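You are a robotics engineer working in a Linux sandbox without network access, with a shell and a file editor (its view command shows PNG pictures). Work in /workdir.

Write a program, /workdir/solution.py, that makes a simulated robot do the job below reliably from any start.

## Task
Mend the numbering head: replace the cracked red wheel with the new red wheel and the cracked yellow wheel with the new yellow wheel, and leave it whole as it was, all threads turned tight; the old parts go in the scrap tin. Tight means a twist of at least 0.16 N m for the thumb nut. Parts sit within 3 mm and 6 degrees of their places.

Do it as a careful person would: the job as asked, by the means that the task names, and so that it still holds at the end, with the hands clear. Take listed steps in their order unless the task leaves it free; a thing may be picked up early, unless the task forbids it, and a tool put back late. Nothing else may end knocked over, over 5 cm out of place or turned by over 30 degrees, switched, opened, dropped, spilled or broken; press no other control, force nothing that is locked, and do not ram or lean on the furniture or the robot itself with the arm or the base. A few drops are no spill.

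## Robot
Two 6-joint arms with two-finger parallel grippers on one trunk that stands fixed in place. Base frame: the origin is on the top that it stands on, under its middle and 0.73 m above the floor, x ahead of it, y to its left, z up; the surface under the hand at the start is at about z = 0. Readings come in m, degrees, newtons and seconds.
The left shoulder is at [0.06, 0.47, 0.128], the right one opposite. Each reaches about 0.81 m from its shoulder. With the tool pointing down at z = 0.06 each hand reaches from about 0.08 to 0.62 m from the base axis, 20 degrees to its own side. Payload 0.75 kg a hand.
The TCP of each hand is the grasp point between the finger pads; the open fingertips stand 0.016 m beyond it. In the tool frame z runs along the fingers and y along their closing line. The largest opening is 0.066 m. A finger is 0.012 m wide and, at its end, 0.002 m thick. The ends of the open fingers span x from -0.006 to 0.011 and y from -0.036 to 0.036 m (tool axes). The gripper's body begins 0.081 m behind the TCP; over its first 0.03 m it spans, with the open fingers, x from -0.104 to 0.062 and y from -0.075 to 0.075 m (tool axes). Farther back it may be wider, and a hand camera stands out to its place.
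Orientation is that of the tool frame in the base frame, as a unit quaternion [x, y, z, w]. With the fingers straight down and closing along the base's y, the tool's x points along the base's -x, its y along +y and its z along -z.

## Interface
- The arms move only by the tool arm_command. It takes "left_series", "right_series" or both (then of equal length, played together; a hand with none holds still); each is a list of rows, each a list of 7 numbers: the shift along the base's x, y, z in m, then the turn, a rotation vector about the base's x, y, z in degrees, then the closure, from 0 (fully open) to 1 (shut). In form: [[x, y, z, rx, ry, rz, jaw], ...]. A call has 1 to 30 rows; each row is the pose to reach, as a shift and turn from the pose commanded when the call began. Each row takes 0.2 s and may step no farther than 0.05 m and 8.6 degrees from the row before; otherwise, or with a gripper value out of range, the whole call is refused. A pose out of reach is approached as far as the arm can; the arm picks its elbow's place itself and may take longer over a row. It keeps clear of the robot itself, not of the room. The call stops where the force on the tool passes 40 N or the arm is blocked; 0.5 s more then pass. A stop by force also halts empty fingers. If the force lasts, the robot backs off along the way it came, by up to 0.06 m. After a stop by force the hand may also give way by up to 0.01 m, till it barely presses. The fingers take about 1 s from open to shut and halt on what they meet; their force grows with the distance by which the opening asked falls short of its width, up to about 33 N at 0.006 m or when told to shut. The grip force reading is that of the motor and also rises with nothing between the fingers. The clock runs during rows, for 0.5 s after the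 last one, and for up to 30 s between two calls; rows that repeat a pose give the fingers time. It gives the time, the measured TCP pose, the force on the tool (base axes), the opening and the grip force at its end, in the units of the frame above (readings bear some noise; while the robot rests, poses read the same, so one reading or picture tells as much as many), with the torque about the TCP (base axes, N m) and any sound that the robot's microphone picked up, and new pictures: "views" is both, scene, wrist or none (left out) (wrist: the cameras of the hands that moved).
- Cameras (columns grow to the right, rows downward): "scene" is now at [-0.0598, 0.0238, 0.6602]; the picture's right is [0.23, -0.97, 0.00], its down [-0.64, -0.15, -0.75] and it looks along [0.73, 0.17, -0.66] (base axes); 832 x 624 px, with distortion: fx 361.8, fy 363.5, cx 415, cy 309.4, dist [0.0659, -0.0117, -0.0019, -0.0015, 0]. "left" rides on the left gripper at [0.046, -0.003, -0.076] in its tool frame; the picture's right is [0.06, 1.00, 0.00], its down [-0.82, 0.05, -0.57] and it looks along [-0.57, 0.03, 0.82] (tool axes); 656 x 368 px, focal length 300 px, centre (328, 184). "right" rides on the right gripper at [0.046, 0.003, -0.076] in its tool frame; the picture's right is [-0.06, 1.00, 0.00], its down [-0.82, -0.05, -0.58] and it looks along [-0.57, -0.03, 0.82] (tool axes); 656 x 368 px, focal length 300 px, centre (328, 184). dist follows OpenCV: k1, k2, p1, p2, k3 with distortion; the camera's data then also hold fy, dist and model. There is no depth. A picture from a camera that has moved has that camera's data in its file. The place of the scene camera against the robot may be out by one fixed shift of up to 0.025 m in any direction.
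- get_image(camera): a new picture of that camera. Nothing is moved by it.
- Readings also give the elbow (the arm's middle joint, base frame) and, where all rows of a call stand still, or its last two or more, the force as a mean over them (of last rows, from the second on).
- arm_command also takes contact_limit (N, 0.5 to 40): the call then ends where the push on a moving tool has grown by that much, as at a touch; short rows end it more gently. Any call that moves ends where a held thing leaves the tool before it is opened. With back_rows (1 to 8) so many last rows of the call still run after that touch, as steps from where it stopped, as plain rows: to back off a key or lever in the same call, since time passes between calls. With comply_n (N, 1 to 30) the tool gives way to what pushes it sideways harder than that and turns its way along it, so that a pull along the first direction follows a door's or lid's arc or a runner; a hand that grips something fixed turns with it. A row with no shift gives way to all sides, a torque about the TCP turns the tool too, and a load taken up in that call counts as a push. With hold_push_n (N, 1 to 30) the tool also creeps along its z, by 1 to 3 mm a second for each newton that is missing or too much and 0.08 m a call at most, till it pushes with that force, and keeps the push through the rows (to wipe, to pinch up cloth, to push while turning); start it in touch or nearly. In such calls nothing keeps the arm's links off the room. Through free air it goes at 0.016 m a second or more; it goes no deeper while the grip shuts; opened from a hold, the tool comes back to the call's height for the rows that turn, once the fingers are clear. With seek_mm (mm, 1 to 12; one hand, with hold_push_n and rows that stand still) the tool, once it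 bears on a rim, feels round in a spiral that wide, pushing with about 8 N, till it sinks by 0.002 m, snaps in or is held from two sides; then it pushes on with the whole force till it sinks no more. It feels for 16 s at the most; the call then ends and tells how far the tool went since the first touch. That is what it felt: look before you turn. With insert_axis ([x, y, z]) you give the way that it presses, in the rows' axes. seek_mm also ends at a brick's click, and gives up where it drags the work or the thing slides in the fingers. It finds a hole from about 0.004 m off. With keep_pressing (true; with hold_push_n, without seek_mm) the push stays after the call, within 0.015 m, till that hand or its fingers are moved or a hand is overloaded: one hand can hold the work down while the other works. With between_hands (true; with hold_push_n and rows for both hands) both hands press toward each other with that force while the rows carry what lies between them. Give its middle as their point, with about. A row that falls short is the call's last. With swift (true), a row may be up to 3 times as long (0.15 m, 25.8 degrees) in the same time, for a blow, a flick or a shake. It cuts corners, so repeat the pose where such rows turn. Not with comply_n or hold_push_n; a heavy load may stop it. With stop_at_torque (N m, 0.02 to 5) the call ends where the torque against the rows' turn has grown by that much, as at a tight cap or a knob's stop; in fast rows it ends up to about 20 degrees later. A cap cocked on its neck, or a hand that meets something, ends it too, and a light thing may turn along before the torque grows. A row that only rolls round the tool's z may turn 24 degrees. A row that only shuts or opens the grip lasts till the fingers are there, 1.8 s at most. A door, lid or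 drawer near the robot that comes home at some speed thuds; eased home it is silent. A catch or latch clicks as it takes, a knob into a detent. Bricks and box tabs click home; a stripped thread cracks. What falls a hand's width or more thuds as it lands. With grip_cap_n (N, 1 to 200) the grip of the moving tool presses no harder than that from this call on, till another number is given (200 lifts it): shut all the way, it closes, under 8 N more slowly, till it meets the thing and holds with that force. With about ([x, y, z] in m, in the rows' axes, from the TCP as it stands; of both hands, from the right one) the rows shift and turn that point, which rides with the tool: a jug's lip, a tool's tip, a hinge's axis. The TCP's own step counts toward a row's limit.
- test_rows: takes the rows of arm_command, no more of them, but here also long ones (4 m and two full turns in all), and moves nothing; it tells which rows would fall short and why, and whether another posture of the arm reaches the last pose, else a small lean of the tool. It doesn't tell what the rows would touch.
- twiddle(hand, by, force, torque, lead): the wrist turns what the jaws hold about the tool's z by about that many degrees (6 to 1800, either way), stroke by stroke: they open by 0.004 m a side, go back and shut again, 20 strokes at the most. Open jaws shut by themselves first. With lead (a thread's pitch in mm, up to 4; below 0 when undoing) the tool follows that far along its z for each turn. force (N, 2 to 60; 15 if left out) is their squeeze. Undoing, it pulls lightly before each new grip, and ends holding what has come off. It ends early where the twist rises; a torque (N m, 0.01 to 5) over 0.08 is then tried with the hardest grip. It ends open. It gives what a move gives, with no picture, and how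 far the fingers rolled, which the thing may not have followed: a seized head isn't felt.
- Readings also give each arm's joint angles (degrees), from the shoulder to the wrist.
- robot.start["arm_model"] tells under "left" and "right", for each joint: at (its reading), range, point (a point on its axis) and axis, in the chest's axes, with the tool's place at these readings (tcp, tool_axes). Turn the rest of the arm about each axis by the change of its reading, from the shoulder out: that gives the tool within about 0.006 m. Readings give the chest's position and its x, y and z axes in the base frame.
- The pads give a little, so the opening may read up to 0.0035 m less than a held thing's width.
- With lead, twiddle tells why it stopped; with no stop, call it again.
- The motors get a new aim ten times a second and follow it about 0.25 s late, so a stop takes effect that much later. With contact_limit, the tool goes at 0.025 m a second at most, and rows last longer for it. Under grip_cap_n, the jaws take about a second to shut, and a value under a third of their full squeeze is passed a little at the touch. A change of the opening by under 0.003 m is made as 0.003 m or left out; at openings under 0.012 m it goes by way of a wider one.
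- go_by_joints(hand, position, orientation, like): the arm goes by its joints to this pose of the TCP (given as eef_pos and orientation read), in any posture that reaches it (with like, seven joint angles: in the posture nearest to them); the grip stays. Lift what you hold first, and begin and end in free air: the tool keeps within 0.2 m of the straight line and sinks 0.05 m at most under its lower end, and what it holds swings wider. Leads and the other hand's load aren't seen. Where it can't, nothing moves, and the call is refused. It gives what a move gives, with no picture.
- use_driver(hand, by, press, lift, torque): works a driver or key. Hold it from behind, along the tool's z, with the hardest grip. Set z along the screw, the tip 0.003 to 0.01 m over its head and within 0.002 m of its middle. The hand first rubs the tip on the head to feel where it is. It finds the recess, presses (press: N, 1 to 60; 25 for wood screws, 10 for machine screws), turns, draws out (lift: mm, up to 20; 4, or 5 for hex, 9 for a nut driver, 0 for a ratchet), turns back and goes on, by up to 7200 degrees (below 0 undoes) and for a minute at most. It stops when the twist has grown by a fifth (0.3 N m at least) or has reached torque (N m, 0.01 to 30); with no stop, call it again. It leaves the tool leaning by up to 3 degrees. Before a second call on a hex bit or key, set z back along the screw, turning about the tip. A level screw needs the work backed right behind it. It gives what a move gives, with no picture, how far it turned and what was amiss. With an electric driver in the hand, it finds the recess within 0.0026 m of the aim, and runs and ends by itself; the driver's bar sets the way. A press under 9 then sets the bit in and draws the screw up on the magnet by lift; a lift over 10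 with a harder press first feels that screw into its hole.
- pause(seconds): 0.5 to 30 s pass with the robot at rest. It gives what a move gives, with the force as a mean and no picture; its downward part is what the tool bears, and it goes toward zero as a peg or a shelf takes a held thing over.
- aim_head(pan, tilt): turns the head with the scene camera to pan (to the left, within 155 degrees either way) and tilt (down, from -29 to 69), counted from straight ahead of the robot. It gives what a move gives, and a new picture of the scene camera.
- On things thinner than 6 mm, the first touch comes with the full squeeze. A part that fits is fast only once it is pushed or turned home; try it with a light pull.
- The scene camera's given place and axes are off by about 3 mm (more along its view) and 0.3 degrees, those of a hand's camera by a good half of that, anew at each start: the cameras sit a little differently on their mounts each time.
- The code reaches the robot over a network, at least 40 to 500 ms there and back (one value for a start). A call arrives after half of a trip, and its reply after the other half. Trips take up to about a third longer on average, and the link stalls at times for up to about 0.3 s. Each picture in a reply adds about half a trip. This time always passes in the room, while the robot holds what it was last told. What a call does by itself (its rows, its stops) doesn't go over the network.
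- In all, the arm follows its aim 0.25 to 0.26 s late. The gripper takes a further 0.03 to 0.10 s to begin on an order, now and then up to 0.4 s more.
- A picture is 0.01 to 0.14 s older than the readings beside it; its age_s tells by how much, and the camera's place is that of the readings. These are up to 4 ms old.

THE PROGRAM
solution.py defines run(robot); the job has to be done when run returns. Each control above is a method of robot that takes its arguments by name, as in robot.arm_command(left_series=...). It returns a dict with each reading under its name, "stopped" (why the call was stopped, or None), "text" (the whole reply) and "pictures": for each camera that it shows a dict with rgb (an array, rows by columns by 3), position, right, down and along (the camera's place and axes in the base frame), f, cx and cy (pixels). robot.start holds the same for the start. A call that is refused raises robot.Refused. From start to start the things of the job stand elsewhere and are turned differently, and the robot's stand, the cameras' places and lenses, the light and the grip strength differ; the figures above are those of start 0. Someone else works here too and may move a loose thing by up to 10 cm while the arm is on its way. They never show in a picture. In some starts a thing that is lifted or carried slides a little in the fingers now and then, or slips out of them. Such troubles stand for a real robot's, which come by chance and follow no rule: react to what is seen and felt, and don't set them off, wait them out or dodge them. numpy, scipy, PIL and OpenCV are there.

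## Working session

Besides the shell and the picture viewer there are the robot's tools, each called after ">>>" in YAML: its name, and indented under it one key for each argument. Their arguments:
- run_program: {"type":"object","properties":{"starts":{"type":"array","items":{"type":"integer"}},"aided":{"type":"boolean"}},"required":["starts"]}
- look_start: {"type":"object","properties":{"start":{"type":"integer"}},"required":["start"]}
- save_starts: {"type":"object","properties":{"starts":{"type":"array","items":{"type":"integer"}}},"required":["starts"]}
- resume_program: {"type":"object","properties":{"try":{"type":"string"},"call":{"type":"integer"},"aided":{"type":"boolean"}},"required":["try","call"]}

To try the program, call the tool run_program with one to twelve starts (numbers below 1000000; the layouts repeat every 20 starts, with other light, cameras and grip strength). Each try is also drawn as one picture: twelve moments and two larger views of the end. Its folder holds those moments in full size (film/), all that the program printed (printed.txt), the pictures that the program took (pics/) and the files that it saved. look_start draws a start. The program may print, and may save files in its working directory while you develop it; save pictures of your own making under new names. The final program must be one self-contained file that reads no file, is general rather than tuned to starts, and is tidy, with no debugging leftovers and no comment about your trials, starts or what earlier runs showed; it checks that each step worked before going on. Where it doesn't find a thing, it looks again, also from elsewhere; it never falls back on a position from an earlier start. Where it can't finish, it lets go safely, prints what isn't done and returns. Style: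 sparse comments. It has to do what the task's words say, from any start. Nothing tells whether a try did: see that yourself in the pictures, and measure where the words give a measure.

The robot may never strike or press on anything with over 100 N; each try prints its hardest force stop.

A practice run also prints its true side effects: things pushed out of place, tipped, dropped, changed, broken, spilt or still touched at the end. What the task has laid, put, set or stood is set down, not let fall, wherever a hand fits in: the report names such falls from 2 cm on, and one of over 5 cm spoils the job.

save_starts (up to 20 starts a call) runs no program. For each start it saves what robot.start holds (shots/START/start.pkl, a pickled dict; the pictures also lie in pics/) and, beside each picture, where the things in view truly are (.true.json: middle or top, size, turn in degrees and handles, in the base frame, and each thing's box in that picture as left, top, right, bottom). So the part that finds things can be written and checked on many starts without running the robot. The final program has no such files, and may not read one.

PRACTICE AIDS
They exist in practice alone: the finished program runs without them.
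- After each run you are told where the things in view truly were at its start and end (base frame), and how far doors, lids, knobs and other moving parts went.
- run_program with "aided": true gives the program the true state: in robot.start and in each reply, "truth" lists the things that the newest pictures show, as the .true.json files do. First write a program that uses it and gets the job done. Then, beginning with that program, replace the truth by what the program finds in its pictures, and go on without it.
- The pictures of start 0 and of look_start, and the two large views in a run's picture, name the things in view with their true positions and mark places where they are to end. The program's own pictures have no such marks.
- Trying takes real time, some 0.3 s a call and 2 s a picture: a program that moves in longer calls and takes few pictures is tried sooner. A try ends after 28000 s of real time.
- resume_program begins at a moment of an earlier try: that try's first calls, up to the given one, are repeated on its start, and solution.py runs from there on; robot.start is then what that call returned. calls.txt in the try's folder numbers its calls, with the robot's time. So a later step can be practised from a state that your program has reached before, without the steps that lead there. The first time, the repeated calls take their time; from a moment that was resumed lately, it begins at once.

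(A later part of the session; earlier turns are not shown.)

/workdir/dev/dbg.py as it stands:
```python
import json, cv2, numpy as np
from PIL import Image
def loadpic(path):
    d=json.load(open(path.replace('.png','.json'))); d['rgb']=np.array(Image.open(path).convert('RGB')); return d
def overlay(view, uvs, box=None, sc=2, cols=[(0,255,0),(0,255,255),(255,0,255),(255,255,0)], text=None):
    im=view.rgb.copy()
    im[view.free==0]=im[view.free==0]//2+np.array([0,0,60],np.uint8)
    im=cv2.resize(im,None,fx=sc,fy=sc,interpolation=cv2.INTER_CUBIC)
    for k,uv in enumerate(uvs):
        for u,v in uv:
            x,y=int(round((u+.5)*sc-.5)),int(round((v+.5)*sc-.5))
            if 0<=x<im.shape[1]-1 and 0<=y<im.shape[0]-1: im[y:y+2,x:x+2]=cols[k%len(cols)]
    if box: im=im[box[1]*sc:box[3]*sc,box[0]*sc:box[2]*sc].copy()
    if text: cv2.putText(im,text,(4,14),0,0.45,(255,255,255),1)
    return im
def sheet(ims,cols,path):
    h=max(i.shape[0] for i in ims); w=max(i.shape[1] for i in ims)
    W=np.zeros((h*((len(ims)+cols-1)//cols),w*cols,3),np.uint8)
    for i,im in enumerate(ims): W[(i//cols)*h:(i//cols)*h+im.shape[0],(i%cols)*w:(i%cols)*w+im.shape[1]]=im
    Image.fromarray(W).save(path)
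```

>>> run_program:
  starts: [101,103,104,105,106,107,109,114,116,117,118,119]

```text
start 101: the program ran to its end; ended at 551 s after 454 calls; force stops 0; side effects: none; picture: runs/033_start101/film.png
truly, at the start (base frame, m): white wheel middle [0.341, 0.149, 0.042], turned -87.0 degrees; red wheel middle [0.378, 0.26, 0.013], turned -123.0 degrees; blue wheel middle [0.341, 0.149, 0.069], turned -87.0 degrees; yellow wheel middle [0.333, 0.478, 0.013], turned 148.0 degrees; end plate middle [0.342, 0.142, 0.094], turned -87.0 degrees; thumb nut middle [0.341, 0.149, 0.107], turned -87.0 degrees; cracked red wheel middle [0.341, 0.149, 0.055], turned -87.0 degrees; cracked yellow wheel middle [0.341, 0.149, 0.082], turned -87.0 degrees; scrap tin top [0.401, -0.05, 0.01], turned -87.0 degrees; scrap tin middle [0.401, -0.05, 0.018], turned -87.0 degrees; service block middle [0.341, 0.149, 0.058], turned -87.0 degrees; grey baize board middle [0.341, 0.149, 0.001], turned -87.0 degrees; leaflet middle [0.6, 0.001, 0.134], turned -90.0 degrees; sleeve heat sealer bar middle [0.59, 0.386, 0.091], turned to -0.0 degrees (shut 0.0, open 24.0); library seal press lever middle [0.27, 0.601, 0.128], turned to -0.0 degrees (shut 0.0, open 26.0)
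truly, at the end (base frame, m): white wheel middle [0.34, 0.149, 0.042], turned -88.0 degrees; red wheel middle [0.34, 0.149, 0.056], turned -89.0 degrees; blue wheel middle [0.34, 0.149, 0.069], turned -89.0 degrees; yellow wheel middle [0.34, 0.149, 0.083], turned -89.0 degrees; end plate middle [0.409, 0.38, 0.029], turned -73.0 degrees; thumb nut middle [0.279, 0.274, 0.014], turned -82.0 degrees; cracked red wheel middle [0.403, -0.025, 0.017], turned -106.0 degrees; cracked yellow wheel middle [0.411, -0.08, 0.017], turned -178.0 degrees; scrap tin top [0.402, -0.05, 0.01], turned -87.0 degrees; library seal press lever middle [0.27, 0.601, 0.128], turned to -0.0 degrees (shut 0.0, open 26.0); numbering press knob middle [0.342, -0.546, 0.07], turned to -0.0 degrees (shut 0.0, open 18.0); library seal press seal die middle [0.297, 0.603, 0.054], slid to -0.0 (shut 0.0, open 0.016); numbering press middle [0.346, -0.546, 0.038], turned -87.0 degrees; library seal press middle [0.297, 0.603, 0.045], turned -87.0 degrees; coin counting bank zero key middle [0.505, 0.667, 0.075], slid to -0.0 (shut 0.0, open 0.003); sleeve heat sealer bar middle [0.59, 0.386, 0.091], turned to -0.0 degrees (shut 0.0, open 24.0)
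truly, parts that move: sleeve heat sealer bar turns from 0 (shut) to 24 (open) degrees: -0 at the start, -0 to -0 on the way, -0 at the end; library seal press lever turns from 0 (shut) to 26 (open) degrees: -0 at the start, -0 to -0 on the way, -0 at the end; library seal press seal die slides from 0 (shut) to 16 (open) mm: -0 at the start, -0 to -0 on the way, -0 at the end; coin counting bank zero key slides from 0 (shut) to 3 (open) mm: -0 at the start, -0 to -0 on the way, -0 at the end; postage printer print key slides from 0 (shut) to 3 (open) mm: -0 at the start, -0 to -0 on the way, -0 at the end; numbering press knob turns from 0 (shut) to 18 (open) degrees: -0 at the start, -0 to -0 on the way, -0 at the end
Stopped, as there is no room to grip the end plate. Not done: put on the end plate, tighten the thumb nut.

start 103: the program ran to its end; ended at 836 s after 630 calls; force stops 0; side effects: none; picture: runs/033_start103/film.png
truly, at the start (base frame, m): white wheel middle [0.325, -0.016, 0.041], turned -97.0 degrees; red wheel middle [0.346, 0.096, 0.012], turned -132.0 degrees; blue wheel middle [0.325, -0.016, 0.067], turned -97.0 degrees; yellow wheel middle [0.41, 0.283, 0.012], turned 18.0 degrees; end plate middle [0.324, -0.024, 0.092], turned -97.0 degrees; thumb nut middle [0.325, -0.016, 0.104], turned -97.0 degrees; cracked red wheel middle [0.325, -0.016, 0.054], turned -97.0 degrees; cracked yellow wheel middle [0.325, -0.016, 0.08], turned -97.0 degrees; scrap tin top [0.354, -0.223, 0.01], turned -97.0 degrees; scrap tin middle [0.354, -0.223, 0.017], turned -97.0 degrees; leaflet middle [0.565, -0.18, 0.133], turned -98.0 degrees; service block middle [0.325, -0.016, 0.057], turned -97.0 degrees; grey baize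 board middle [0.325, -0.016, 0.0], turned -97.0 degrees; picture postcard middle [0.695, -0.248, 0.303], turned -97.0 degrees; postage printer print key middle [0.501, -0.526, 0.125], slid to -0.0 (shut 0.0, open 0.003); picture postcard middle [0.715, -0.089, 0.303], turned -97.0 degrees
truly, at the end (base frame, m): white wheel middle [0.32, -0.006, 0.041], turned -110.0 degrees; red wheel middle [0.32, -0.006, 0.054], turned -110.0 degrees; blue wheel middle [0.32, -0.006, 0.067], turned -110.0 degrees; yellow wheel middle [0.32, -0.006, 0.08], turned -110.0 degrees; end plate middle [0.317, -0.013, 0.092], turned -110.0 degrees; thumb nut middle [0.32, -0.006, 0.104], turned 55.0 degrees; cracked red wheel middle [0.359, -0.199, 0.016], turned -116.0 degrees; cracked yellow wheel middle [0.35, -0.255, 0.016], turned -116.0 degrees; scrap tin top [0.354, -0.222, 0.01], turned -97.0 degrees; library seal press lever middle [0.33, 0.442, 0.127], turned to -0.0 degrees (shut 0.0, open 26.0); library seal press seal die middle [0.357, 0.438, 0.053], slid to -0.0 (shut 0.0, open 0.016); postage printer print key middle [0.501, -0.526, 0.125], slid to -0.0 (shut 0.0, open 0.003); hole punch lever middle [0.358, 0.63, 0.069], turned to -0.0 degrees (shut 0.0, open 20.0); library seal press middle [0.357, 0.438, 0.044], turned -97.0 degrees; numbering press knob middle [0.211, -0.702, 0.069], turned to -0.0 degrees (shut 0.0, open 18.0); hole punch middle [0.357, 0.63, 0.025], turned -97.0 degrees
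truly, parts that move: postage printer print key slides from 0 (shut) to 3 (open) mm: -0 at the start, -0 to -0 on the way, -0 at the end; library seal press lever turns from 0 (shut) to 26 (open) degrees: -0 at the start, -0 to -0 on the way, -0 at the end; library seal press seal die slides from 0 (shut) to 16 (open) mm: -0 at the start, -0 to -0 on the way, -0 at the end; numbering press knob turns from 0 (shut) to 18 (open) degrees: -0 at the start, -0 to -0 on the way, -0 at the end; hole punch lever turns from 0 (shut) to 20 (open) degrees: -0 at the start, -0 to -0 on the way, -0 at the end; sleeve heat sealer bar turns from 0 (shut) to 24 (open) degrees: -0 at the start, -0 to -0 on the way, -0 at the end; coin counting bank zero key slides from 0 (shut) to 3 (open) mm: -0 at the start, -0 to -0 on the way, -0 at the end

start 104: the program ran to its end; ended at 708 s after 575 calls; force stops 0; side effects: none; picture: runs/033_start104/film.png
truly, at the start (base frame, m): white wheel middle [0.362, 0.107, 0.048], turned -97.0 degrees; red wheel middle [0.476, 0.186, 0.018], turned -60.0 degrees; blue wheel middle [0.362, 0.107, 0.075], turned -97.0 degrees; yellow wheel middle [0.45, 0.39, 0.018], turned 134.0 degrees; end plate middle [0.361, 0.099, 0.101], turned -97.0 degrees; thumb nut middle [0.362, 0.107, 0.114], turned -97.0 degrees; cracked red wheel middle [0.362, 0.107, 0.061], turned -97.0 degrees; cracked yellow wheel middle [0.362, 0.107, 0.089], turned -97.0 degrees; scrap tin top [0.391, -0.094, 0.015], turned -97.0 degrees; service block middle [0.362, 0.107, 0.064], turned -97.0 degrees; scrap tin middle [0.391, -0.094, 0.022], turned -97.0 degrees; grey baize board middle [0.362, 0.107, 0.005], turned -97.0 degrees; sleeve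 heat sealer bar middle [0.647, 0.299, 0.096], turned to -0.0 degrees (shut 0.0, open 24.0); sleeve heat sealer middle [0.636, 0.301, 0.038], turned -97.0 degrees; library seal press lever middle [0.366, 0.565, 0.132], turned to -0.0 degrees (shut 0.0, open 26.0); leaflet middle [0.616, -0.078, 0.122], turned -103.0 degrees
truly, at the end (base frame, m): white wheel middle [0.362, 0.107, 0.048], turned -96.0 degrees; red wheel middle [0.362, 0.107, 0.061], turned -98.0 degrees; blue wheel middle [0.363, 0.107, 0.075], turned -97.0 degrees; yellow wheel middle [0.362, 0.107, 0.089], turned -97.0 degrees; end plate middle [0.361, 0.1, 0.101], turned -97.0 degrees; thumb nut middle [0.362, 0.107, 0.114], turned -39.0 degrees; cracked red wheel middle [0.392, -0.068, 0.022], turned -115.0 degrees; cracked yellow wheel middle [0.387, -0.122, 0.022], turned -151.0 degrees; scrap tin top [0.391, -0.094, 0.015], turned -97.0 degrees; library seal press lever middle [0.366, 0.565, 0.132], turned to -0.0 degrees (shut 0.0, open 26.0); numbering press knob middle [0.248, -0.579, 0.075], turned to -0.0 degrees (shut 0.0, open 18.0); library seal press seal die middle [0.393, 0.562, 0.058], slid to -0.0 (shut 0.0, open 0.016); numbering press middle [0.251, -0.579, 0.043], turned -97.0 degrees; postage printer print key middle [0.537, -0.403, 0.13], slid to -0.0 (shut 0.0, open 0.003); library seal press middle [0.393, 0.562, 0.05], turned -97.0 degrees; postage printer middle [0.55, -0.404, 0.062], turned -97.0 degrees
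truly, parts that move: sleeve heat sealer bar turns from 0 (shut) to 24 (open) degrees: -0 at the start, -0 to -0 on the way, -0 at the end; library seal press lever turns from 0 (shut) to 26 (open) degrees: -0 at the start, -0 to -0 on the way, -0 at the end; library seal press seal die slides from 0 (shut) to 16 (open) mm: -0 at the start, -0 to -0 on the way, -0 at the end; postage printer print key slides from 0 (shut) to 3 (open) mm: -0 at the start, -0 to -0 on the way, -0 at the end; hole punch lever turns from 0 (shut) to 20 (open) degrees: -0 at the start, -0 to -0 on the way, -0 at the end; coin counting bank zero key slides from 0 (shut) to 3 (open) mm: -0 at the start, -0 to -0 on the way, -0 at the end; numbering press knob turns from 0 (shut) to 18 (open) degrees: -0 at the start, -0 to -0 on the way, -0 at the end

start 105: the program ran to its end; ended at 799 s after 621 calls; force stops 0; side effects: none; picture: runs/033_start105/film.png
truly, at the start (base frame, m): white wheel middle [0.322, 0.088, 0.043], turned -85.0 degrees; red wheel middle [0.388, 0.194, 0.013], turned 175.0 degrees; blue wheel middle [0.322, 0.088, 0.07], turned -85.0 degrees; yellow wheel middle [0.244, 0.368, 0.013], turned 71.0 degrees; end plate middle [0.323, 0.08, 0.096], turned -85.0 degrees; thumb nut middle [0.322, 0.088, 0.109], turned -85.0 degrees; cracked red wheel middle [0.322, 0.088, 0.056], turned -85.0 degrees; cracked yellow wheel middle [0.322, 0.088, 0.084], turned -85.0 degrees; scrap tin top [0.395, -0.107, 0.01], turned -85.0 degrees; numbering press knob middle [0.356, -0.606, 0.07], turned to -0.0 degrees (shut 0.0, open 18.0); service block middle [0.322, 0.088, 0.059], turned -85.0 degrees; grey baize board middle [0.322, 0.088,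 0.001], turned -85.0 degrees; postage printer print key middle [0.602, -0.373, 0.125], slid to -0.0 (shut 0.0, open 0.003); numbering press middle [0.36, -0.606, 0.038], turned -85.0 degrees; postage printer middle [0.614, -0.372, 0.058], turned -85.0 degrees; sleeve heat sealer bar middle [0.56, 0.336, 0.091], turned to -0.0 degrees (shut 0.0, open 24.0)
truly, at the end (base frame, m): white wheel middle [0.323, 0.088, 0.043], turned -85.0 degrees; red wheel middle [0.323, 0.088, 0.056], turned -85.0 degrees; blue wheel middle [0.323, 0.088, 0.07], turned -85.0 degrees; yellow wheel middle [0.323, 0.088, 0.084], turned -85.0 degrees; end plate middle [0.324, 0.081, 0.096], turned -86.0 degrees; thumb nut middle [0.323, 0.088, 0.109], turned 41.0 degrees; cracked red wheel middle [0.397, -0.086, 0.017], turned -140.0 degrees; cracked yellow wheel middle [0.402, -0.14, 0.017], turned 149.0 degrees; scrap tin top [0.395, -0.107, 0.01], turned -85.0 degrees; library seal press lever middle [0.23, 0.537, 0.128], turned to -0.0 degrees (shut 0.0, open 26.0); library seal press seal die middle [0.257, 0.539, 0.054], slid to -0.0 (shut 0.0, open 0.016); numbering press knob middle [0.356, -0.606, 0.07], turned to -0.0 degrees (shut 0.0, open 18.0); library seal press middle [0.257, 0.539, 0.045], turned -85.0 degrees; coin counting bank zero key middle [0.462, 0.613, 0.075], slid to -0.0 (shut 0.0, open 0.003); numbering press middle [0.36, -0.606, 0.038], turned -85.0 degrees; coin counting bank lid middle [0.534, 0.655, 0.1], turned to -0.0 degrees (shut 0.0, open 100.0)
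truly, parts that move: numbering press knob turns from 0 (shut) to 18 (open) degrees: -0 at the start, -0 to -0 on the way, -0 at the end; postage printer print key slides from 0 (shut) to 3 (open) mm: -0 at the start, -0 to -0 on the way, -0 at the end; sleeve heat sealer bar turns from 0 (shut) to 24 (open) degrees: -0 at the start, -0 to -0 on the way, -0 at the end; library seal press lever turns from 0 (shut) to 26 (open) degrees: -0 at the start, -0 to -0 on the way, -0 at the end; library seal press seal die slides from 0 (shut) to 16 (open) mm: -0 at the start, -0 to -0 on the way, -0 at the end; coin counting bank zero key slides from 0 (shut) to 3 (open) mm: -0 at the start, -0 to -0 on the way, -0 at the end; hole punch lever turns from 0 (shut) to 20 (open) degrees: -0 at the start, -0 to -0 on the way, -0 at the end; coin counting bank lid turns from 0 (shut) to 100 (open) degrees: -0 at the start, -0 to -0 on the way, -0 at the end

start 106: the program ran to its end; ended at 710 s after 548 calls; force stops 0; side effects: none; picture: runs/033_start106/film.png
truly, at the start (base frame, m): white wheel middle [0.354, 0.194, 0.042], turned -91.0 degrees; red wheel middle [0.366, 0.329, 0.014], turned 49.0 degrees; blue wheel middle [0.354, 0.194, 0.068], turned -91.0 degrees; yellow wheel middle [0.358, 0.442, 0.014], turned 65.0 degrees; end plate middle [0.354, 0.187, 0.093], turned -91.0 degrees; thumb nut middle [0.354, 0.194, 0.106], turned -91.0 degrees; cracked red wheel middle [0.354, 0.194, 0.055], turned -91.0 degrees; cracked yellow wheel middle [0.354, 0.194, 0.081], turned -91.0 degrees; scrap tin top [0.406, -0.006, 0.011], turned -91.0 degrees; numbering press knob middle [0.312, -0.5, 0.07], turned to -0.0 degrees (shut 0.0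, open 18.0); numbering press middle [0.316, -0.5, 0.038], turned -91.0 degrees; postage printer print key middle [0.582, -0.295, 0.125], slid to -0.0 (shut 0.0, open 0.003); postcard bundle middle [0.614, -0.52, 0.05], turned -110.0 degrees; postcard bundle middle [0.603, -0.51, 0.028], turned -84.0 degrees; service block middle [0.354, 0.194, 0.058], turned -91.0 degrees; postcard bundle middle [0.608, -0.515, 0.006], turned -101.0 degrees
truly, at the end (base frame, m): white wheel middle [0.349, 0.194, 0.042], turned -96.0 degrees; red wheel middle [0.35, 0.194, 0.055], turned -96.0 degrees; blue wheel middle [0.35, 0.194, 0.068], turned -96.0 degrees; yellow wheel middle [0.35, 0.194, 0.081], turned -96.0 degrees; end plate middle [0.349, 0.186, 0.093], turned -95.0 degrees; thumb nut middle [0.35, 0.194, 0.106], turned -131.0 degrees; cracked red wheel middle [0.407, 0.02, 0.017], turned -74.0 degrees; cracked yellow wheel middle [0.405, -0.033, 0.017], turned -109.0 degrees; scrap tin top [0.406, -0.006, 0.011], turned -91.0 degrees; numbering press knob middle [0.312, -0.5, 0.07], turned to -0.0 degrees (shut 0.0, open 18.0); library seal press lever middle [0.311, 0.65, 0.128], turned to -0.0 degrees (shut 0.0, open 26.0); numbering press middle [0.316, -0.5, 0.038], turned -91.0 degrees; library seal press seal die middle [0.338, 0.649, 0.054], slid to -0.0 (shut 0.0, open 0.016); library seal press middle [0.338, 0.649, 0.045], turned -91.0 degrees; postage printer print key middle [0.582, -0.295, 0.125], slid to -0.0 (shut 0.0, open 0.003); service block middle [0.35, 0.194, 0.058], turned -96.0 degrees
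truly, parts that move: numbering press knob turns from 0 (shut) to 18 (open) degrees: -0 at the start, -0 to -0 on the way, -0 at the end; postage printer print key slides from 0 (shut) to 3 (open) mm: -0 at the start, -0 to -0 on the way, -0 at the end; library seal press lever turns from 0 (shut) to 26 (open) degrees: -0 at the start, -0 to -0 on the way, -0 at the end; library seal press seal die slides from 0 (shut) to 16 (open) mm: -0 at the start, -0 to -0 on the way, -0 at the end; sleeve heat sealer bar turns from 0 (shut) to 24 (open) degrees: -0 at the start, -0 to -0 on the way, -0 at the end

start 107: the program ran to its end; ended at 970 s after 622 calls; force stops 0; side effects: none; picture: runs/033_start107/film.png
truly, at the start (base frame, m): white wheel middle [0.353, 0.197, 0.041], turned -91.0 degrees; red wheel middle [0.398, 0.333, 0.014], turned -65.0 degrees; blue wheel middle [0.353, 0.197, 0.067], turned -91.0 degrees; yellow wheel middle [0.327, 0.508, 0.014], turned -42.0 degrees; end plate middle [0.353, 0.19, 0.091], turned -91.0 degrees; thumb nut middle [0.353, 0.197, 0.104], turned -91.0 degrees; cracked red wheel middle [0.353, 0.197, 0.054], turned -91.0 degrees; cracked yellow wheel middle [0.353, 0.197, 0.08], turned -91.0 degrees; scrap tin top [0.4, 0.001, 0.011], turned -91.0 degrees; scrap tin middle [0.4, 0.001, 0.018], turned -91.0 degrees; service block middle [0.353, 0.197, 0.057], turned -91.0 degrees; grey baize board middle [0.353, 0.197, 0.002], turned -91.0 degrees; sleeve heat sealer bar middle [0.617, 0.416, 0.092], turned to -0.0 degrees (shut 0.0, open 24.0); sleeve heat sealer middle [0.606, 0.417, 0.034], turned -91.0 degrees; library seal press lever middle [0.311, 0.653, 0.129], turned to -0.0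 degrees (shut 0.0, open 26.0); leaflet middle [0.612, 0.066, 0.128], turned -89.0 degrees
truly, at the end (base frame, m): white wheel middle [0.34, 0.194, 0.041], turned -104.0 degrees; red wheel middle [0.34, 0.194, 0.054], turned -104.0 degrees; blue wheel middle [0.34, 0.194, 0.067], turned -104.0 degrees; yellow wheel middle [0.34, 0.194, 0.08], turned -104.0 degrees; end plate middle [0.338, 0.187, 0.091], turned -105.0 degrees; thumb nut middle [0.34, 0.194, 0.104], turned -108.0 degrees; cracked red wheel middle [0.4, 0.027, 0.018], turned -72.0 degrees; cracked yellow wheel middle [0.405, -0.023, 0.018], turned 143.0 degrees; scrap tin top [0.4, 0.001, 0.011], turned -91.0 degrees; numbering press knob middle [0.308, -0.497, 0.071], turned to -0.0 degrees (shut 0.0, open 18.0); library seal press lever middle [0.311, 0.653, 0.129], turned to -0.0 degrees (shut 0.0, open 26.0); numbering press middle [0.311, -0.497, 0.039], turned -91.0 degrees; library seal press seal die middle [0.339, 0.653, 0.055], slid to -0.0 (shut 0.0, open 0.016); library seal press middle [0.339, 0.653, 0.046], turned -91.0 degrees; postage printer print key middle [0.578, -0.293, 0.126], slid to -0.0 (shut 0.0, open 0.003); service block middle [0.34, 0.194, 0.057], turned -104.0 degrees
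truly, parts that move: sleeve heat sealer bar turns from 0 (shut) to 24 (open) degrees: -0 at the start, -0 to -0 on the way, -0 at the end; library seal press lever turns from 0 (shut) to 26 (open) degrees: -0 at the start, -0 to -0 on the way, -0 at the end; library seal press seal die slides from 0 (shut) to 16 (open) mm: -0 at the start, -0 to -0 on the way, -0 at the end; numbering press knob turns from 0 (shut) to 18 (open) degrees: -0 at the start, -0 to -0 on the way, -0 at the end; postage printer print key slides from 0 (shut) to 3 (open) mm: -0 at the start, -0 to -0 on the way, -0 at the end; coin counting bank zero key slides from 0 (shut) to 3 (open) mm: -0 at the start, -0 to -0 on the way, -0 at the end

start 109: the program ran to its end; ended at 1122 s after 740 calls; force stops 0; side effects: none; picture: runs/033_start109/film.png
truly, at the start (base frame, m): white wheel middle [0.321, 0.125, 0.039], turned -87.0 degrees; red wheel middle [0.27, 0.317, 0.009], turned 49.0 degrees; blue wheel middle [0.321, 0.125, 0.067], turned -87.0 degrees; yellow wheel middle [0.373, 0.459, 0.009], turned -100.0 degrees; end plate middle [0.322, 0.117, 0.092], turned -87.0 degrees; thumb nut middle [0.321, 0.125, 0.106], turned -87.0 degrees; cracked red wheel middle [0.321, 0.125, 0.053], turned -87.0 degrees; cracked yellow wheel middle [0.321, 0.125, 0.08], turned -87.0 degrees; scrap tin top [0.384, -0.071, 0.006], turned -87.0 degrees; scrap tin middle [0.384, -0.071, 0.012], turned -87.0 degrees; service block middle [0.321, 0.125, 0.056], turned -87.0 degrees; grey baize board middle [0.321, 0.125, -0.004], turned -87.0 degrees; leaflet middle [0.592, -0.022, 0.129], turned -87.0 degrees; sleeve heat sealer bar middle [0.567, 0.365, 0.087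], turned to -0.0 degrees (shut 0.0, open 24.0); postage printer print key middle [0.585, -0.345, 0.121], slid to -0.0 (shut 0.0, open 0.003); picture postcard middle [0.727, -0.037, 0.299], turned -87.0 degrees
truly, at the end (base frame, m): white wheel middle [0.32, 0.125, 0.039], turned -84.0 degrees; red wheel middle [0.321, 0.125, 0.053], turned -87.0 degrees; blue wheel middle [0.321, 0.125, 0.067], turned -86.0 degrees; yellow wheel middle [0.321, 0.125, 0.08], turned -86.0 degrees; end plate middle [0.321, 0.117, 0.092], turned -87.0 degrees; thumb nut middle [0.321, 0.124, 0.106], turned 134.0 degrees; cracked red wheel middle [0.386, -0.06, 0.013], turned -140.0 degrees; cracked yellow wheel middle [0.39, -0.108, 0.013], turned 148.0 degrees; scrap tin top [0.384, -0.072, 0.006], turned -87.0 degrees; library seal press lever middle [0.244, 0.577, 0.123], turned to -0.0 degrees (shut 0.0, open 26.0); numbering press knob middle [0.331, -0.57, 0.066], turned to -0.0 degrees (shut 0.0, open 18.0); library seal press seal die middle [0.271, 0.578, 0.049], slid to -0.0 (shut 0.0, open 0.016); library seal press middle [0.271, 0.578, 0.041], turned -87.0 degrees; numbering press middle [0.335, -0.57, 0.034], turned -87.0 degrees; coin counting bank zero key middle [0.478, 0.645, 0.071], slid to -0.0 (shut 0.0, open 0.003); sleeve heat sealer bar middle [0.567, 0.365, 0.087], turned to -0.0 degrees (shut 0.0, open 24.0)
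truly, parts that move: sleeve heat sealer bar turns from 0 (shut) to 24 (open) degrees: -0 at the start, -0 to -0 on the way, -0 at the end; postage printer print key slides from 0 (shut) to 3 (open) mm: -0 at the start, -0 to -0 on the way, -0 at the end; library seal press lever turns from 0 (shut) to 26 (open) degrees: -0 at the start, -0 to -0 on the way, -0 at the end; library seal press seal die slides from 0 (shut) to 16 (open) mm: -0 at the start, -0 to -0 on the way, -0 at the end; coin counting bank zero key slides from 0 (shut) to 3 (open) mm: -0 at the start, -0 to -0 on the way, -0 at the end; hole punch lever turns from 0 (shut) to 20 (open) degrees: -0 at the start, -0 to -0 on the way, -0 at the end; numbering press knob turns from 0 (shut) to 18 (open) degrees: -0 at the start, -0 to -0 on the way, -0 at the end

start 114: the program ran to its end; ended at 818 s after 570 calls; force stops 0; side effects: none; picture: runs/033_start114/film.png
truly, at the start (base frame, m): white wheel middle [0.31, 0.087, 0.042], turned -86.0 degrees; red wheel middle [0.3, 0.263, 0.013], turned -105.0 degrees; blue wheel middle [0.31, 0.087, 0.069], turned -86.0 degrees; yellow wheel middle [0.36, 0.373, 0.013], turned 104.0 degrees; end plate middle [0.31, 0.079, 0.093], turned -86.0 degrees; thumb nut middle [0.31, 0.087, 0.106], turned -86.0 degrees; cracked red wheel middle [0.31, 0.087, 0.055], turned -86.0 degrees; cracked yellow wheel middle [0.31, 0.087, 0.082], turned -86.0 degrees; scrap tin top [0.374, -0.112, 0.01], turned -86.0 degrees; numbering press knob middle [0.327, -0.609, 0.069], turned to -0.0 degrees (shut 0.0, open 18.0); postage printer print key middle [0.578, -0.381, 0.125], slid to -0.0 (shut 0.0, open 0.003); service block middle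 [0.31, 0.087, 0.058], turned -86.0 degrees; grey baize board middle [0.31, 0.087, 0.0], turned -86.0 degrees; numbering press middle [0.33, -0.608, 0.037], turned -86.0 degrees; sleeve heat sealer bar middle [0.553, 0.329, 0.091], turned to -0.0 degrees (shut 0.0, open 24.0); postage printer middle [0.59, -0.38, 0.057], turned -86.0 degrees
truly, at the end (base frame, m): white wheel middle [0.31, 0.087, 0.042], turned -85.0 degrees; red wheel middle [0.31, 0.086, 0.055], turned -87.0 degrees; blue wheel middle [0.31, 0.086, 0.069], turned -86.0 degrees; yellow wheel middle [0.31, 0.086, 0.082], turned -86.0 degrees; end plate middle [0.311, 0.079, 0.093], turned -86.0 degrees; thumb nut middle [0.31, 0.086, 0.107], turned -138.0 degrees; cracked red wheel middle [0.378, -0.097, 0.017], turned -141.0 degrees; cracked yellow wheel middle [0.375, -0.142, 0.017], turned -69.0 degrees; scrap tin top [0.375, -0.112, 0.01], turned -86.0 degrees; library seal press lever middle [0.228, 0.537, 0.127], turned to -0.0 degrees (shut 0.0, open 26.0); library seal press seal die middle [0.255, 0.539, 0.053], slid to -0.0 (shut 0.0, open 0.016); numbering press knob middle [0.327, -0.609, 0.069], turned to -0.0 degrees (shut 0.0, open 18.0); library seal press middle [0.255, 0.539, 0.044], turned -86.0 degrees; coin counting bank zero key middle [0.462, 0.608, 0.074], slid to -0.0 (shut 0.0, open 0.003); numbering press middle [0.33, -0.608, 0.037], turned -86.0 degrees; hole punch lever middle [0.22, 0.727, 0.069], turned to -0.0 degrees (shut 0.0, open 20.0)
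truly, parts that move: numbering press knob turns from 0 (shut) to 18 (open) degrees: -0 at the start, -0 to -0 on the way, -0 at the end; postage printer print key slides from 0 (shut) to 3 (open) mm: -0 at the start, -0 to -0 on the way, -0 at the end; sleeve heat sealer bar turns from 0 (shut) to 24 (open) degrees: -0 at the start, -0 to -0 on the way, -0 at the end; library seal press lever turns from 0 (shut) to 26 (open) degrees: -0 at the start, -0 to -0 on the way, -0 at the end; library seal press seal die slides from 0 (shut) to 16 (open) mm: -0 at the start, -0 to -0 on the way, -0 at the end; coin counting bank zero key slides from 0 (shut) to 3 (open) mm: -0 at the start, -0 to -0 on the way, -0 at the end; hole punch lever turns from 0 (shut) to 20 (open) degrees: -0 at the start, -0 to -0 on the way, -0 at the end

start 116: the program ran to its end; ended at 865 s after 590 calls; force stops 0; side effects: none; picture: runs/033_start116/film.png
truly, at the start (base frame, m): white wheel middle [0.357, 0.169, 0.043], turned -97.0 degrees; red wheel middle [0.378, 0.329, 0.015], turned -177.0 degrees; blue wheel middle [0.357, 0.169, 0.07], turned -97.0 degrees; yellow wheel middle [0.395, 0.43, 0.015], turned 136.0 degrees; end plate middle [0.356, 0.161, 0.095], turned -97.0 degrees; thumb nut middle [0.357, 0.169, 0.108], turned -97.0 degrees; cracked red wheel middle [0.357, 0.169, 0.057], turned -97.0 degrees; cracked yellow wheel middle [0.357, 0.169, 0.083], turned -97.0 degrees; scrap tin top [0.387, -0.043, 0.012], turned -97.0 degrees; scrap tin middle [0.387, -0.043, 0.02], turned -97.0 degrees; service block middle [0.357, 0.169, 0.059], turned -97.0 degrees; grey baize board middle [0.357, 0.169, 0.002], turned -97.0 degrees; leaflet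 middle [0.585, -0.057, 0.122], turned -99.0 degrees; postage printer print key middle [0.534, -0.341, 0.126], slid to -0.0 (shut 0.0, open 0.003); sleeve heat sealer bar middle [0.642, 0.362, 0.092], turned to -0.0 degrees (shut 0.0, open 24.0)
truly, at the end (base frame, m): white wheel middle [0.357, 0.169, 0.043], turned -98.0 degrees; red wheel middle [0.357, 0.169, 0.057], turned -98.0 degrees; blue wheel middle [0.357, 0.169, 0.07], turned -98.0 degrees; yellow wheel middle [0.357, 0.169, 0.083], turned -98.0 degrees; end plate middle [0.356, 0.161, 0.095], turned -98.0 degrees; thumb nut middle [0.357, 0.168, 0.108], turned -157.0 degrees; cracked red wheel middle [0.392, -0.031, 0.019], turned -79.0 degrees; cracked yellow wheel middle [0.381, -0.081, 0.019], turned 138.0 degrees; scrap tin top [0.387, -0.044, 0.012], turned -97.0 degrees; numbering press knob middle [0.245, -0.517, 0.071], turned to -0.0 degrees (shut 0.0, open 18.0); library seal press lever middle [0.361, 0.627, 0.129], turned to -0.0 degrees (shut 0.0, open 26.0); numbering press middle [0.248, -0.518, 0.039], turned -97.0 degrees; library seal press seal die middle [0.388, 0.624, 0.055], slid to -0.0 (shut 0.0, open 0.016); postage printer print key middle [0.534, -0.341, 0.126], slid to -0.0 (shut 0.0, open 0.003); library seal press middle [0.388, 0.624, 0.046], turned -97.0 degrees; postcard bundle middle [0.543, -0.568, 0.051], turned -116.0 degrees
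truly, parts that move: postage printer print key slides from 0 (shut) to 3 (open) mm: -0 at the start, -0 to -0 on the way, -0 at the end; sleeve heat sealer bar turns from 0 (shut) to 24 (open) degrees: -0 at the start, -0 to -0 on the way, -0 at the end; library seal press lever turns from 0 (shut) to 26 (open) degrees: -0 at the start, -0 to -0 on the way, -0 at the end; library seal press seal die slides from 0 (shut) to 16 (open) mm: -0 at the start, -0 to -0 on the way, -0 at the end; numbering press knob turns from 0 (shut) to 18 (open) degrees: -0 at the start, -0 to -0 on the way, -0 at the end

start 117: the program ran to its end; ended at 778 s after 593 calls; force stops 0; side effects: none; picture: runs/033_start117/film.png
truly, at the start (base frame, m): white wheel middle [0.322, 0.069, 0.041], turned -88.0 degrees; red wheel middle [0.389, 0.271, 0.012], turned 78.0 degrees; blue wheel middle [0.322, 0.069, 0.067], turned -88.0 degrees; yellow wheel middle [0.363, 0.341, 0.012], turned -10.0 degrees; end plate middle [0.322, 0.062, 0.092], turned -88.0 degrees; thumb nut middle [0.322, 0.069, 0.105], turned -88.0 degrees; cracked red wheel middle [0.322, 0.069, 0.054], turned -88.0 degrees; cracked yellow wheel middle [0.322, 0.069, 0.081], turned -88.0 degrees; scrap tin top [0.382, -0.139, 0.009], turned -88.0 degrees; postage printer print key middle [0.574, -0.408, 0.123], slid to -0.0 (shut 0.0, open 0.003); sleeve heat sealer bar middle [0.574, 0.303, 0.089], turned to -0.0 degrees (shut 0.0, open 24.0); numbering press knob middle [0.315, -0.626, 0.068], turned to -0.0 degrees (shut 0.0, open 18.0); sleeve heat sealer middle [0.563, 0.302, 0.031], turned -88.0 degrees; postage printer middle [0.586, -0.407, 0.056], turned -88.0 degrees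; numbering press middle [0.319, -0.626, 0.036], turned -88.0 degrees; service block middle [0.322, 0.069, 0.057], turned -88.0 degrees
truly, at the end (base frame, m): white wheel middle [0.323, 0.069, 0.041], turned -87.0 degrees; red wheel middle [0.323, 0.069, 0.054], turned -87.0 degrees; blue wheel middle [0.323, 0.069, 0.067], turned -89.0 degrees; yellow wheel middle [0.323, 0.069, 0.081], turned -89.0 degrees; end plate middle [0.323, 0.061, 0.092], turned -89.0 degrees; thumb nut middle [0.323, 0.068, 0.105], turned 83.0 degrees; cracked red wheel middle [0.385, -0.119, 0.016], turned -107.0 degrees; cracked yellow wheel middle [0.386, -0.171, 0.016], turned -106.0 degrees; scrap tin top [0.382, -0.139, 0.009], turned -88.0 degrees; library seal press lever middle [0.256, 0.523, 0.126], turned to -0.0 degrees (shut 0.0, open 26.0); library seal press seal die middle [0.283, 0.524, 0.052], slid to -0.0 (shut 0.0, open 0.016); library seal press middle [0.283, 0.524, 0.043], turned -88.0 degrees; numbering press knob middle [0.315, -0.626, 0.068], turned to -0.0 degrees (shut 0.0, open 18.0); coin counting bank zero key middle [0.492, 0.585, 0.073], slid to -0.0 (shut 0.0, open 0.003); hole punch lever middle [0.254, 0.712, 0.068], turned to -0.0 degrees (shut 0.0, open 20.0); numbering press middle [0.319, -0.626, 0.036], turned -88.0 degrees
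truly, parts that move: postage printer print key slides from 0 (shut) to 3 (open) mm: -0 at the start, -0 to -0 on the way, -0 at the end; sleeve heat sealer bar turns from 0 (shut) to 24 (open) degrees: -0 at the start, -0 to -0 on the way, -0 at the end; numbering press knob turns from 0 (shut) to 18 (open) degrees: -0 at the start, -0 to -0 on the way, -0 at the end; library seal press lever turns from 0 (shut) to 26 (open) degrees: -0 at the start, -0 to -0 on the way, -0 at the end; library seal press seal die slides from 0 (shut) to 16 (open) mm: -0 at the start, -0 to -0 on the way, -0 at the end; coin counting bank zero key slides from 0 (shut) to 3 (open) mm: -0 at the start, -0 to -0 on the way, -0 at the end; hole punch lever turns from 0 (shut) to 20 (open) degrees: -0 at the start, -0 to -0 on the way, -0 at the end

start 118: the program ran to its end; ended at 695 s after 563 calls; force stops 0; side effects: none; picture: runs/033_start118/film.png
truly, at the start (base frame, m): white wheel middle [0.305, 0.015, 0.046], turned -87.0 degrees; red wheel middle [0.378, 0.2, 0.017], turned 35.0 degrees; blue wheel middle [0.305, 0.015, 0.073], turned -87.0 degrees; yellow wheel middle [0.396, 0.33, 0.017], turned 26.0 degrees; end plate middle [0.306, 0.008, 0.098], turned -87.0 degrees; thumb nut middle [0.305, 0.015, 0.111], turned -87.0 degrees; cracked red wheel middle [0.305, 0.015, 0.06], turned -87.0 degrees; cracked yellow wheel middle [0.305, 0.015, 0.087], turned -87.0 degrees; scrap tin top [0.369, -0.185, 0.014], turned -87.0 degrees; postage printer print key middle [0.568, -0.456, 0.129], slid to -0.0 (shut 0.0, open 0.003); service block middle [0.305, 0.015, 0.063], turned -87.0 degrees; grey baize board middle [0.305, 0.015, 0.005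], turned -87.0 degrees; postage printer middle [0.58, -0.455, 0.062], turned -87.0 degrees; numbering press knob middle [0.313, -0.68, 0.074], turned to -0.0 degrees (shut 0.0, open 18.0); sleeve heat sealer bar middle [0.552, 0.254, 0.096], turned to -0.0 degrees (shut 0.0, open 24.0); numbering press middle [0.317, -0.68, 0.042], turned -87.0 degrees
truly, at the end (base frame, m): white wheel middle [0.306, 0.014, 0.046], turned -86.0 degrees; red wheel middle [0.306, 0.014, 0.06], turned -86.0 degrees; blue wheel middle [0.306, 0.014, 0.073], turned -86.0 degrees; yellow wheel middle [0.306, 0.014, 0.087], turned -86.0 degrees; end plate middle [0.307, 0.007, 0.098], turned -86.0 degrees; thumb nut middle [0.306, 0.014, 0.111], turned 132.0 degrees; cracked red wheel middle [0.369, -0.168, 0.021], turned -177.0 degrees; cracked yellow wheel middle [0.372, -0.216, 0.021], turned -176.0 degrees; scrap tin top [0.369, -0.186, 0.014], turned -87.0 degrees; library seal press lever middle [0.23, 0.467, 0.132], turned to -0.0 degrees (shut 0.0, open 26.0); library seal press seal die middle [0.257, 0.468, 0.058], slid to -0.0 (shut 0.0, open 0.016); library seal press middle [0.257, 0.468, 0.049], turned -87.0 degrees; coin counting bank zero key middle [0.464, 0.535, 0.079], slid to -0.0 (shut 0.0, open 0.003); hole punch lever middle [0.224, 0.657, 0.074], turned to -0.0 degrees (shut 0.0, open 20.0); numbering press knob middle [0.313, -0.68, 0.074], turned to -0.0 degrees (shut 0.0, open 18.0); postage printer print key middle [0.568, -0.456, 0.129], slid to -0.0 (shut 0.0, open 0.003)
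truly, parts that move: postage printer print key slides from 0 (shut) to 3 (open) mm: -0 at the start, -0 to -0 on the way, -0 at the end; numbering press knob turns from 0 (shut) to 18 (open) degrees: -0 at the start, -0 to -0 on the way, -0 at the end; sleeve heat sealer bar turns from 0 (shut) to 24 (open) degrees: -0 at the start, -0 to -0 on the way, -0 at the end; library seal press lever turns from 0 (shut) to 26 (open) degrees: -0 at the start, -0 to -0 on the way, -0 at the end; library seal press seal die slides from 0 (shut) to 16 (open) mm: -0 at the start, -0 to -0 on the way, -0 at the end; coin counting bank zero key slides from 0 (shut) to 3 (open) mm: -0 at the start, -0 to -0 on the way, -0 at the end; hole punch lever turns from 0 (shut) to 20 (open) degrees: -0 at the start, -0 to -0 on the way, -0 at the end; coin counting bank lid turns from 0 (shut) to 100 (open) degrees: -0 at the start, -0 to -0 on the way, -0 at the end

start 119: the program ran to its end; ended at 741 s after 573 calls; force stops 0; side effects: none; picture: runs/033_start119/film.png
truly, at the start (base frame, m): white wheel middle [0.354, 0.112, 0.04], turned -92.0 degrees; red wheel middle [0.477, 0.204, 0.011], turned 4.0 degrees; blue wheel middle [0.354, 0.112, 0.066], turned -92.0 degrees; yellow wheel middle [0.402, 0.431, 0.011], turned -72.0 degrees; end plate middle [0.354, 0.105, 0.09], turned -92.0 degrees; thumb nut middle [0.354, 0.112, 0.103], turned -92.0 degrees; cracked red wheel middle [0.354, 0.112, 0.053], turned -92.0 degrees; cracked yellow wheel middle [0.354, 0.112, 0.079], turned -92.0 degrees; scrap tin top [0.403, -0.091, 0.009], turned -92.0 degrees; scrap tin middle [0.403, -0.091, 0.015], turned -92.0 degrees; service block middle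 [0.354, 0.112, 0.055], turned -92.0 degrees; grey baize board middle [0.354, 0.112, -0.001], turned -92.0 degrees; leaflet middle [0.612, -0.04, 0.127], turned -92.0 degrees; library seal press lever middle [0.316, 0.568, 0.126], turned to -0.0 degrees (shut 0.0, open 26.0); sleeve heat sealer bar middle [0.62, 0.33, 0.09], turned to -0.0 degrees (shut 0.0, open 24.0); library seal press seal die middle [0.343, 0.568, 0.052], slid to -0.0 (shut 0.0, open 0.016)
truly, at the end (base frame, m): white wheel middle [0.35, 0.112, 0.04], turned -95.0 degrees; red wheel middle [0.35, 0.112, 0.053], turned -96.0 degrees; blue wheel middle [0.35, 0.112, 0.066], turned -96.0 degrees; yellow wheel middle [0.35, 0.112, 0.079], turned -96.0 degrees; end plate middle [0.349, 0.104, 0.09], turned -95.0 degrees; thumb nut middle [0.35, 0.112, 0.103], turned 16.0 degrees; cracked red wheel middle [0.406, -0.07, 0.015], turned 177.0 degrees; cracked yellow wheel middle [0.406, -0.126, 0.015], turned -146.0 degrees; scrap tin top [0.404, -0.091, 0.009], turned -92.0 degrees; library seal press lever middle [0.316, 0.568, 0.126], turned to -0.0 degrees (shut 0.0, open 26.0); numbering press knob middle [0.305, -0.582, 0.068], turned to -0.0 degrees (shut 0.0, open 18.0); library seal press seal die middle [0.343, 0.568, 0.052], slid to -0.0 (shut 0.0, open 0.016); library seal press middle [0.343, 0.568, 0.043], turned -92.0 degrees; numbering press middle [0.309, -0.582, 0.036], turned -92.0 degrees; postage printer print key middle [0.577, -0.379, 0.124], slid to -0.0 (shut 0.0, open 0.003); hole punch lever middle [0.326, 0.758, 0.068], turned to -0.0 degrees (shut 0.0, open 20.0)
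truly, parts that move: library seal press lever turns from 0 (shut) to 26 (open) degrees: -0 at the start, -0 to -0 on the way, -0 at the end; sleeve heat sealer bar turns from 0 (shut) to 24 (open) degrees: -0 at the start, -0 to -0 on the way, -0 at the end; library seal press seal die slides from 0 (shut) to 16 (open) mm: -0 at the start, -0 to -0 on the way, -0 at the end; hole punch lever turns from 0 (shut) to 20 (open) degrees: -0 at the start, -0 to -0 on the way, -0 at the end; numbering press knob turns from 0 (shut) to 18 (open) degrees: -0 at the start, -0 to -0 on the way, -0 at the end; postage printer print key slides from 0 (shut) to 3 (open) mm: -0 at the start, -0 to -0 on the way, -0 at the end; coin counting bank zero key slides from 0 (shut) to 3 (open) mm: -0 at the start, -0 to -0 on the way, -0 at the end
```

```bash
cd /workdir; ls runs/033_start101/pics | tail -42 | tr '\n' ' '; grep -v "arm_command$\|get_image\|go_by\|aim_head" runs/033_start101/calls.txt | cut -c1-170 | tail -12; for d in runs/033_*; do echo $d $(grep -c "left the tool" $d/calls.txt); done
```

```text
430_left.json 430_left.png 437_left.json 437_left.png 441_left.json 441_left.png 457_left.json 457_left.png 460_left.json 460_left.png 462_scene.json 462_scene.png 464_left.json 464_left.png 466_left.json 466_left.png 468_scene.json 468_scene.png 470_left.json 470_left.png 473_right.json 473_right.png 476_left.json 476_left.png 478_left.json 478_left.png 481_right.json 481_right.png 485_left.json 485_left.png 487_left.json 487_left.png 489_left.json 489_left.png 491_left.json 491_left.png 493_left.json 493_left.png 495_left.json 495_left.png 497_left.json 497_left.png runs/033_start101 0
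runs/033_start103 0
runs/033_start104 0
runs/033_start105 0
runs/033_start106 0
runs/033_start107 0
runs/033_start109 0
runs/033_start114 0
runs/033_start116 0
runs/033_start117 0
runs/033_start118 0
runs/033_start119 0
```

View /workdir/runs/033_start101/film.png

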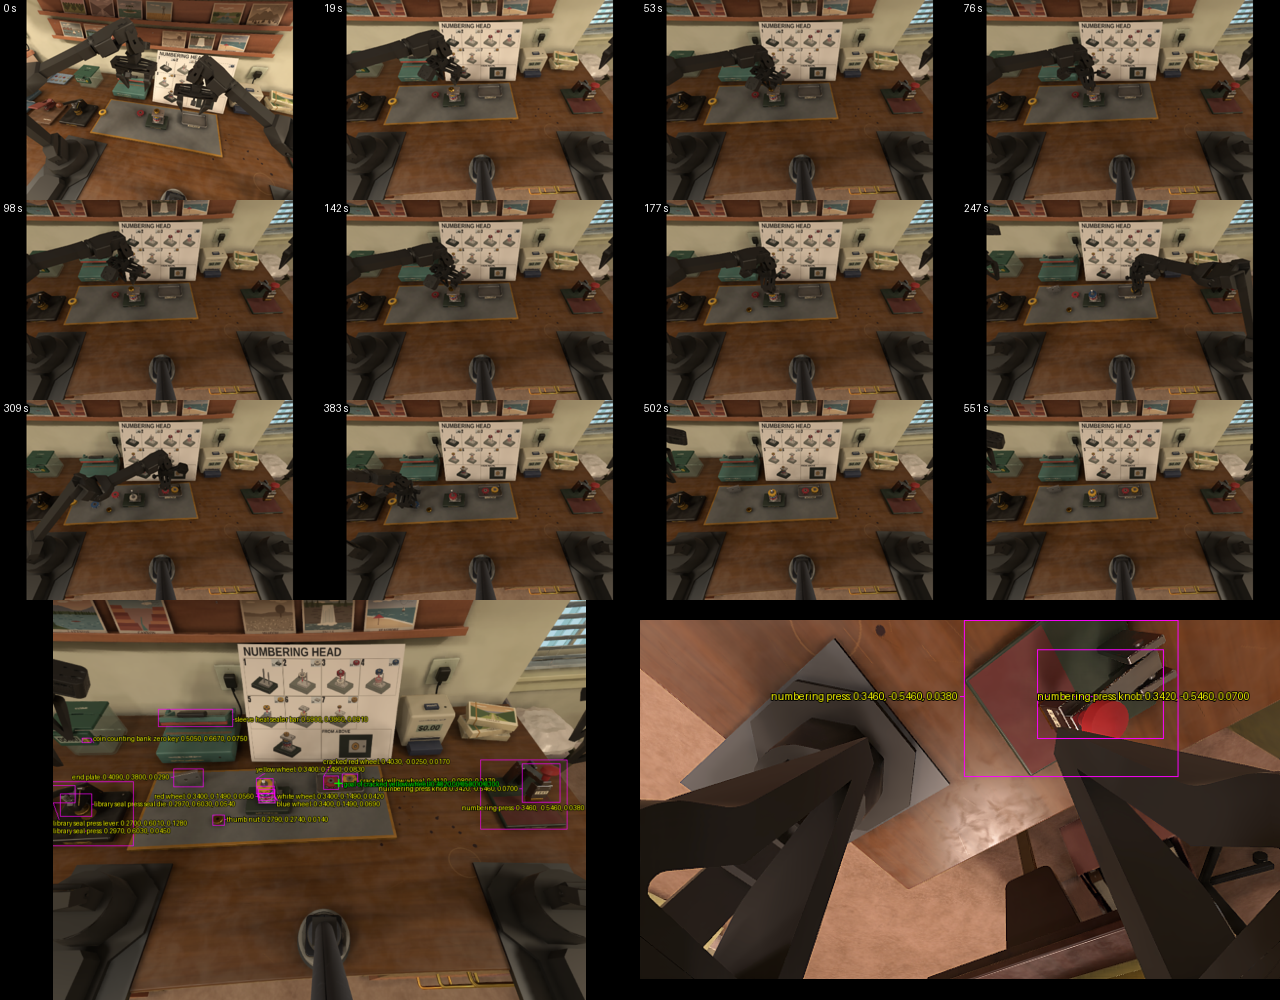

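```bash
cd /workdir; cat > dev/ps.py <<'E'
import sys,glob,cv2,numpy as np
sys.path.insert(0,'/workdir/dev')
from dbg import sheet
sc=float(sys.argv[1]); cols=int(sys.argv[2]); run=sys.argv[3]; ims=[]
for a in sys.argv[4:]:
    lo,hi=(map(int,a.split('-')) if '-' in a else (int(a),int(a)))
    for f in sorted(glob.glob(f'/workdir/runs/{run}/pics/*.png')):
        n=int(f.split('/')[-1].split('_')[0])
        if lo<=n<=hi and 'scene' not in f:
            im=cv2.resize((255*(cv2.imread(f)[...,::-1]/255)**0.75).astype(np.uint8),None,fx=sc,fy=sc,interpolation=cv2.INTER_AREA)
            cv2.putText(im,f.split('/')[-1][:-4],(4,14),0,0.45,(255,255,255),1); ims.append(im)
sheet(ims,cols,'/workdir/pics/m.png'); print(len(ims))
E
awk '$2>170 && $2<215 && NR%6==0' runs/033_start101/calls.txt; python dev/ps.py 0.55 4 033_start101 160-195 457-497
```

```text
144 173.1 s arm_command
150 180.5 s arm_command
156 190.0 s arm_command
162 194.9 s arm_command
168 199.7 s arm_command
174 207.4 s arm_command
180 214.6 s arm_command
20
```

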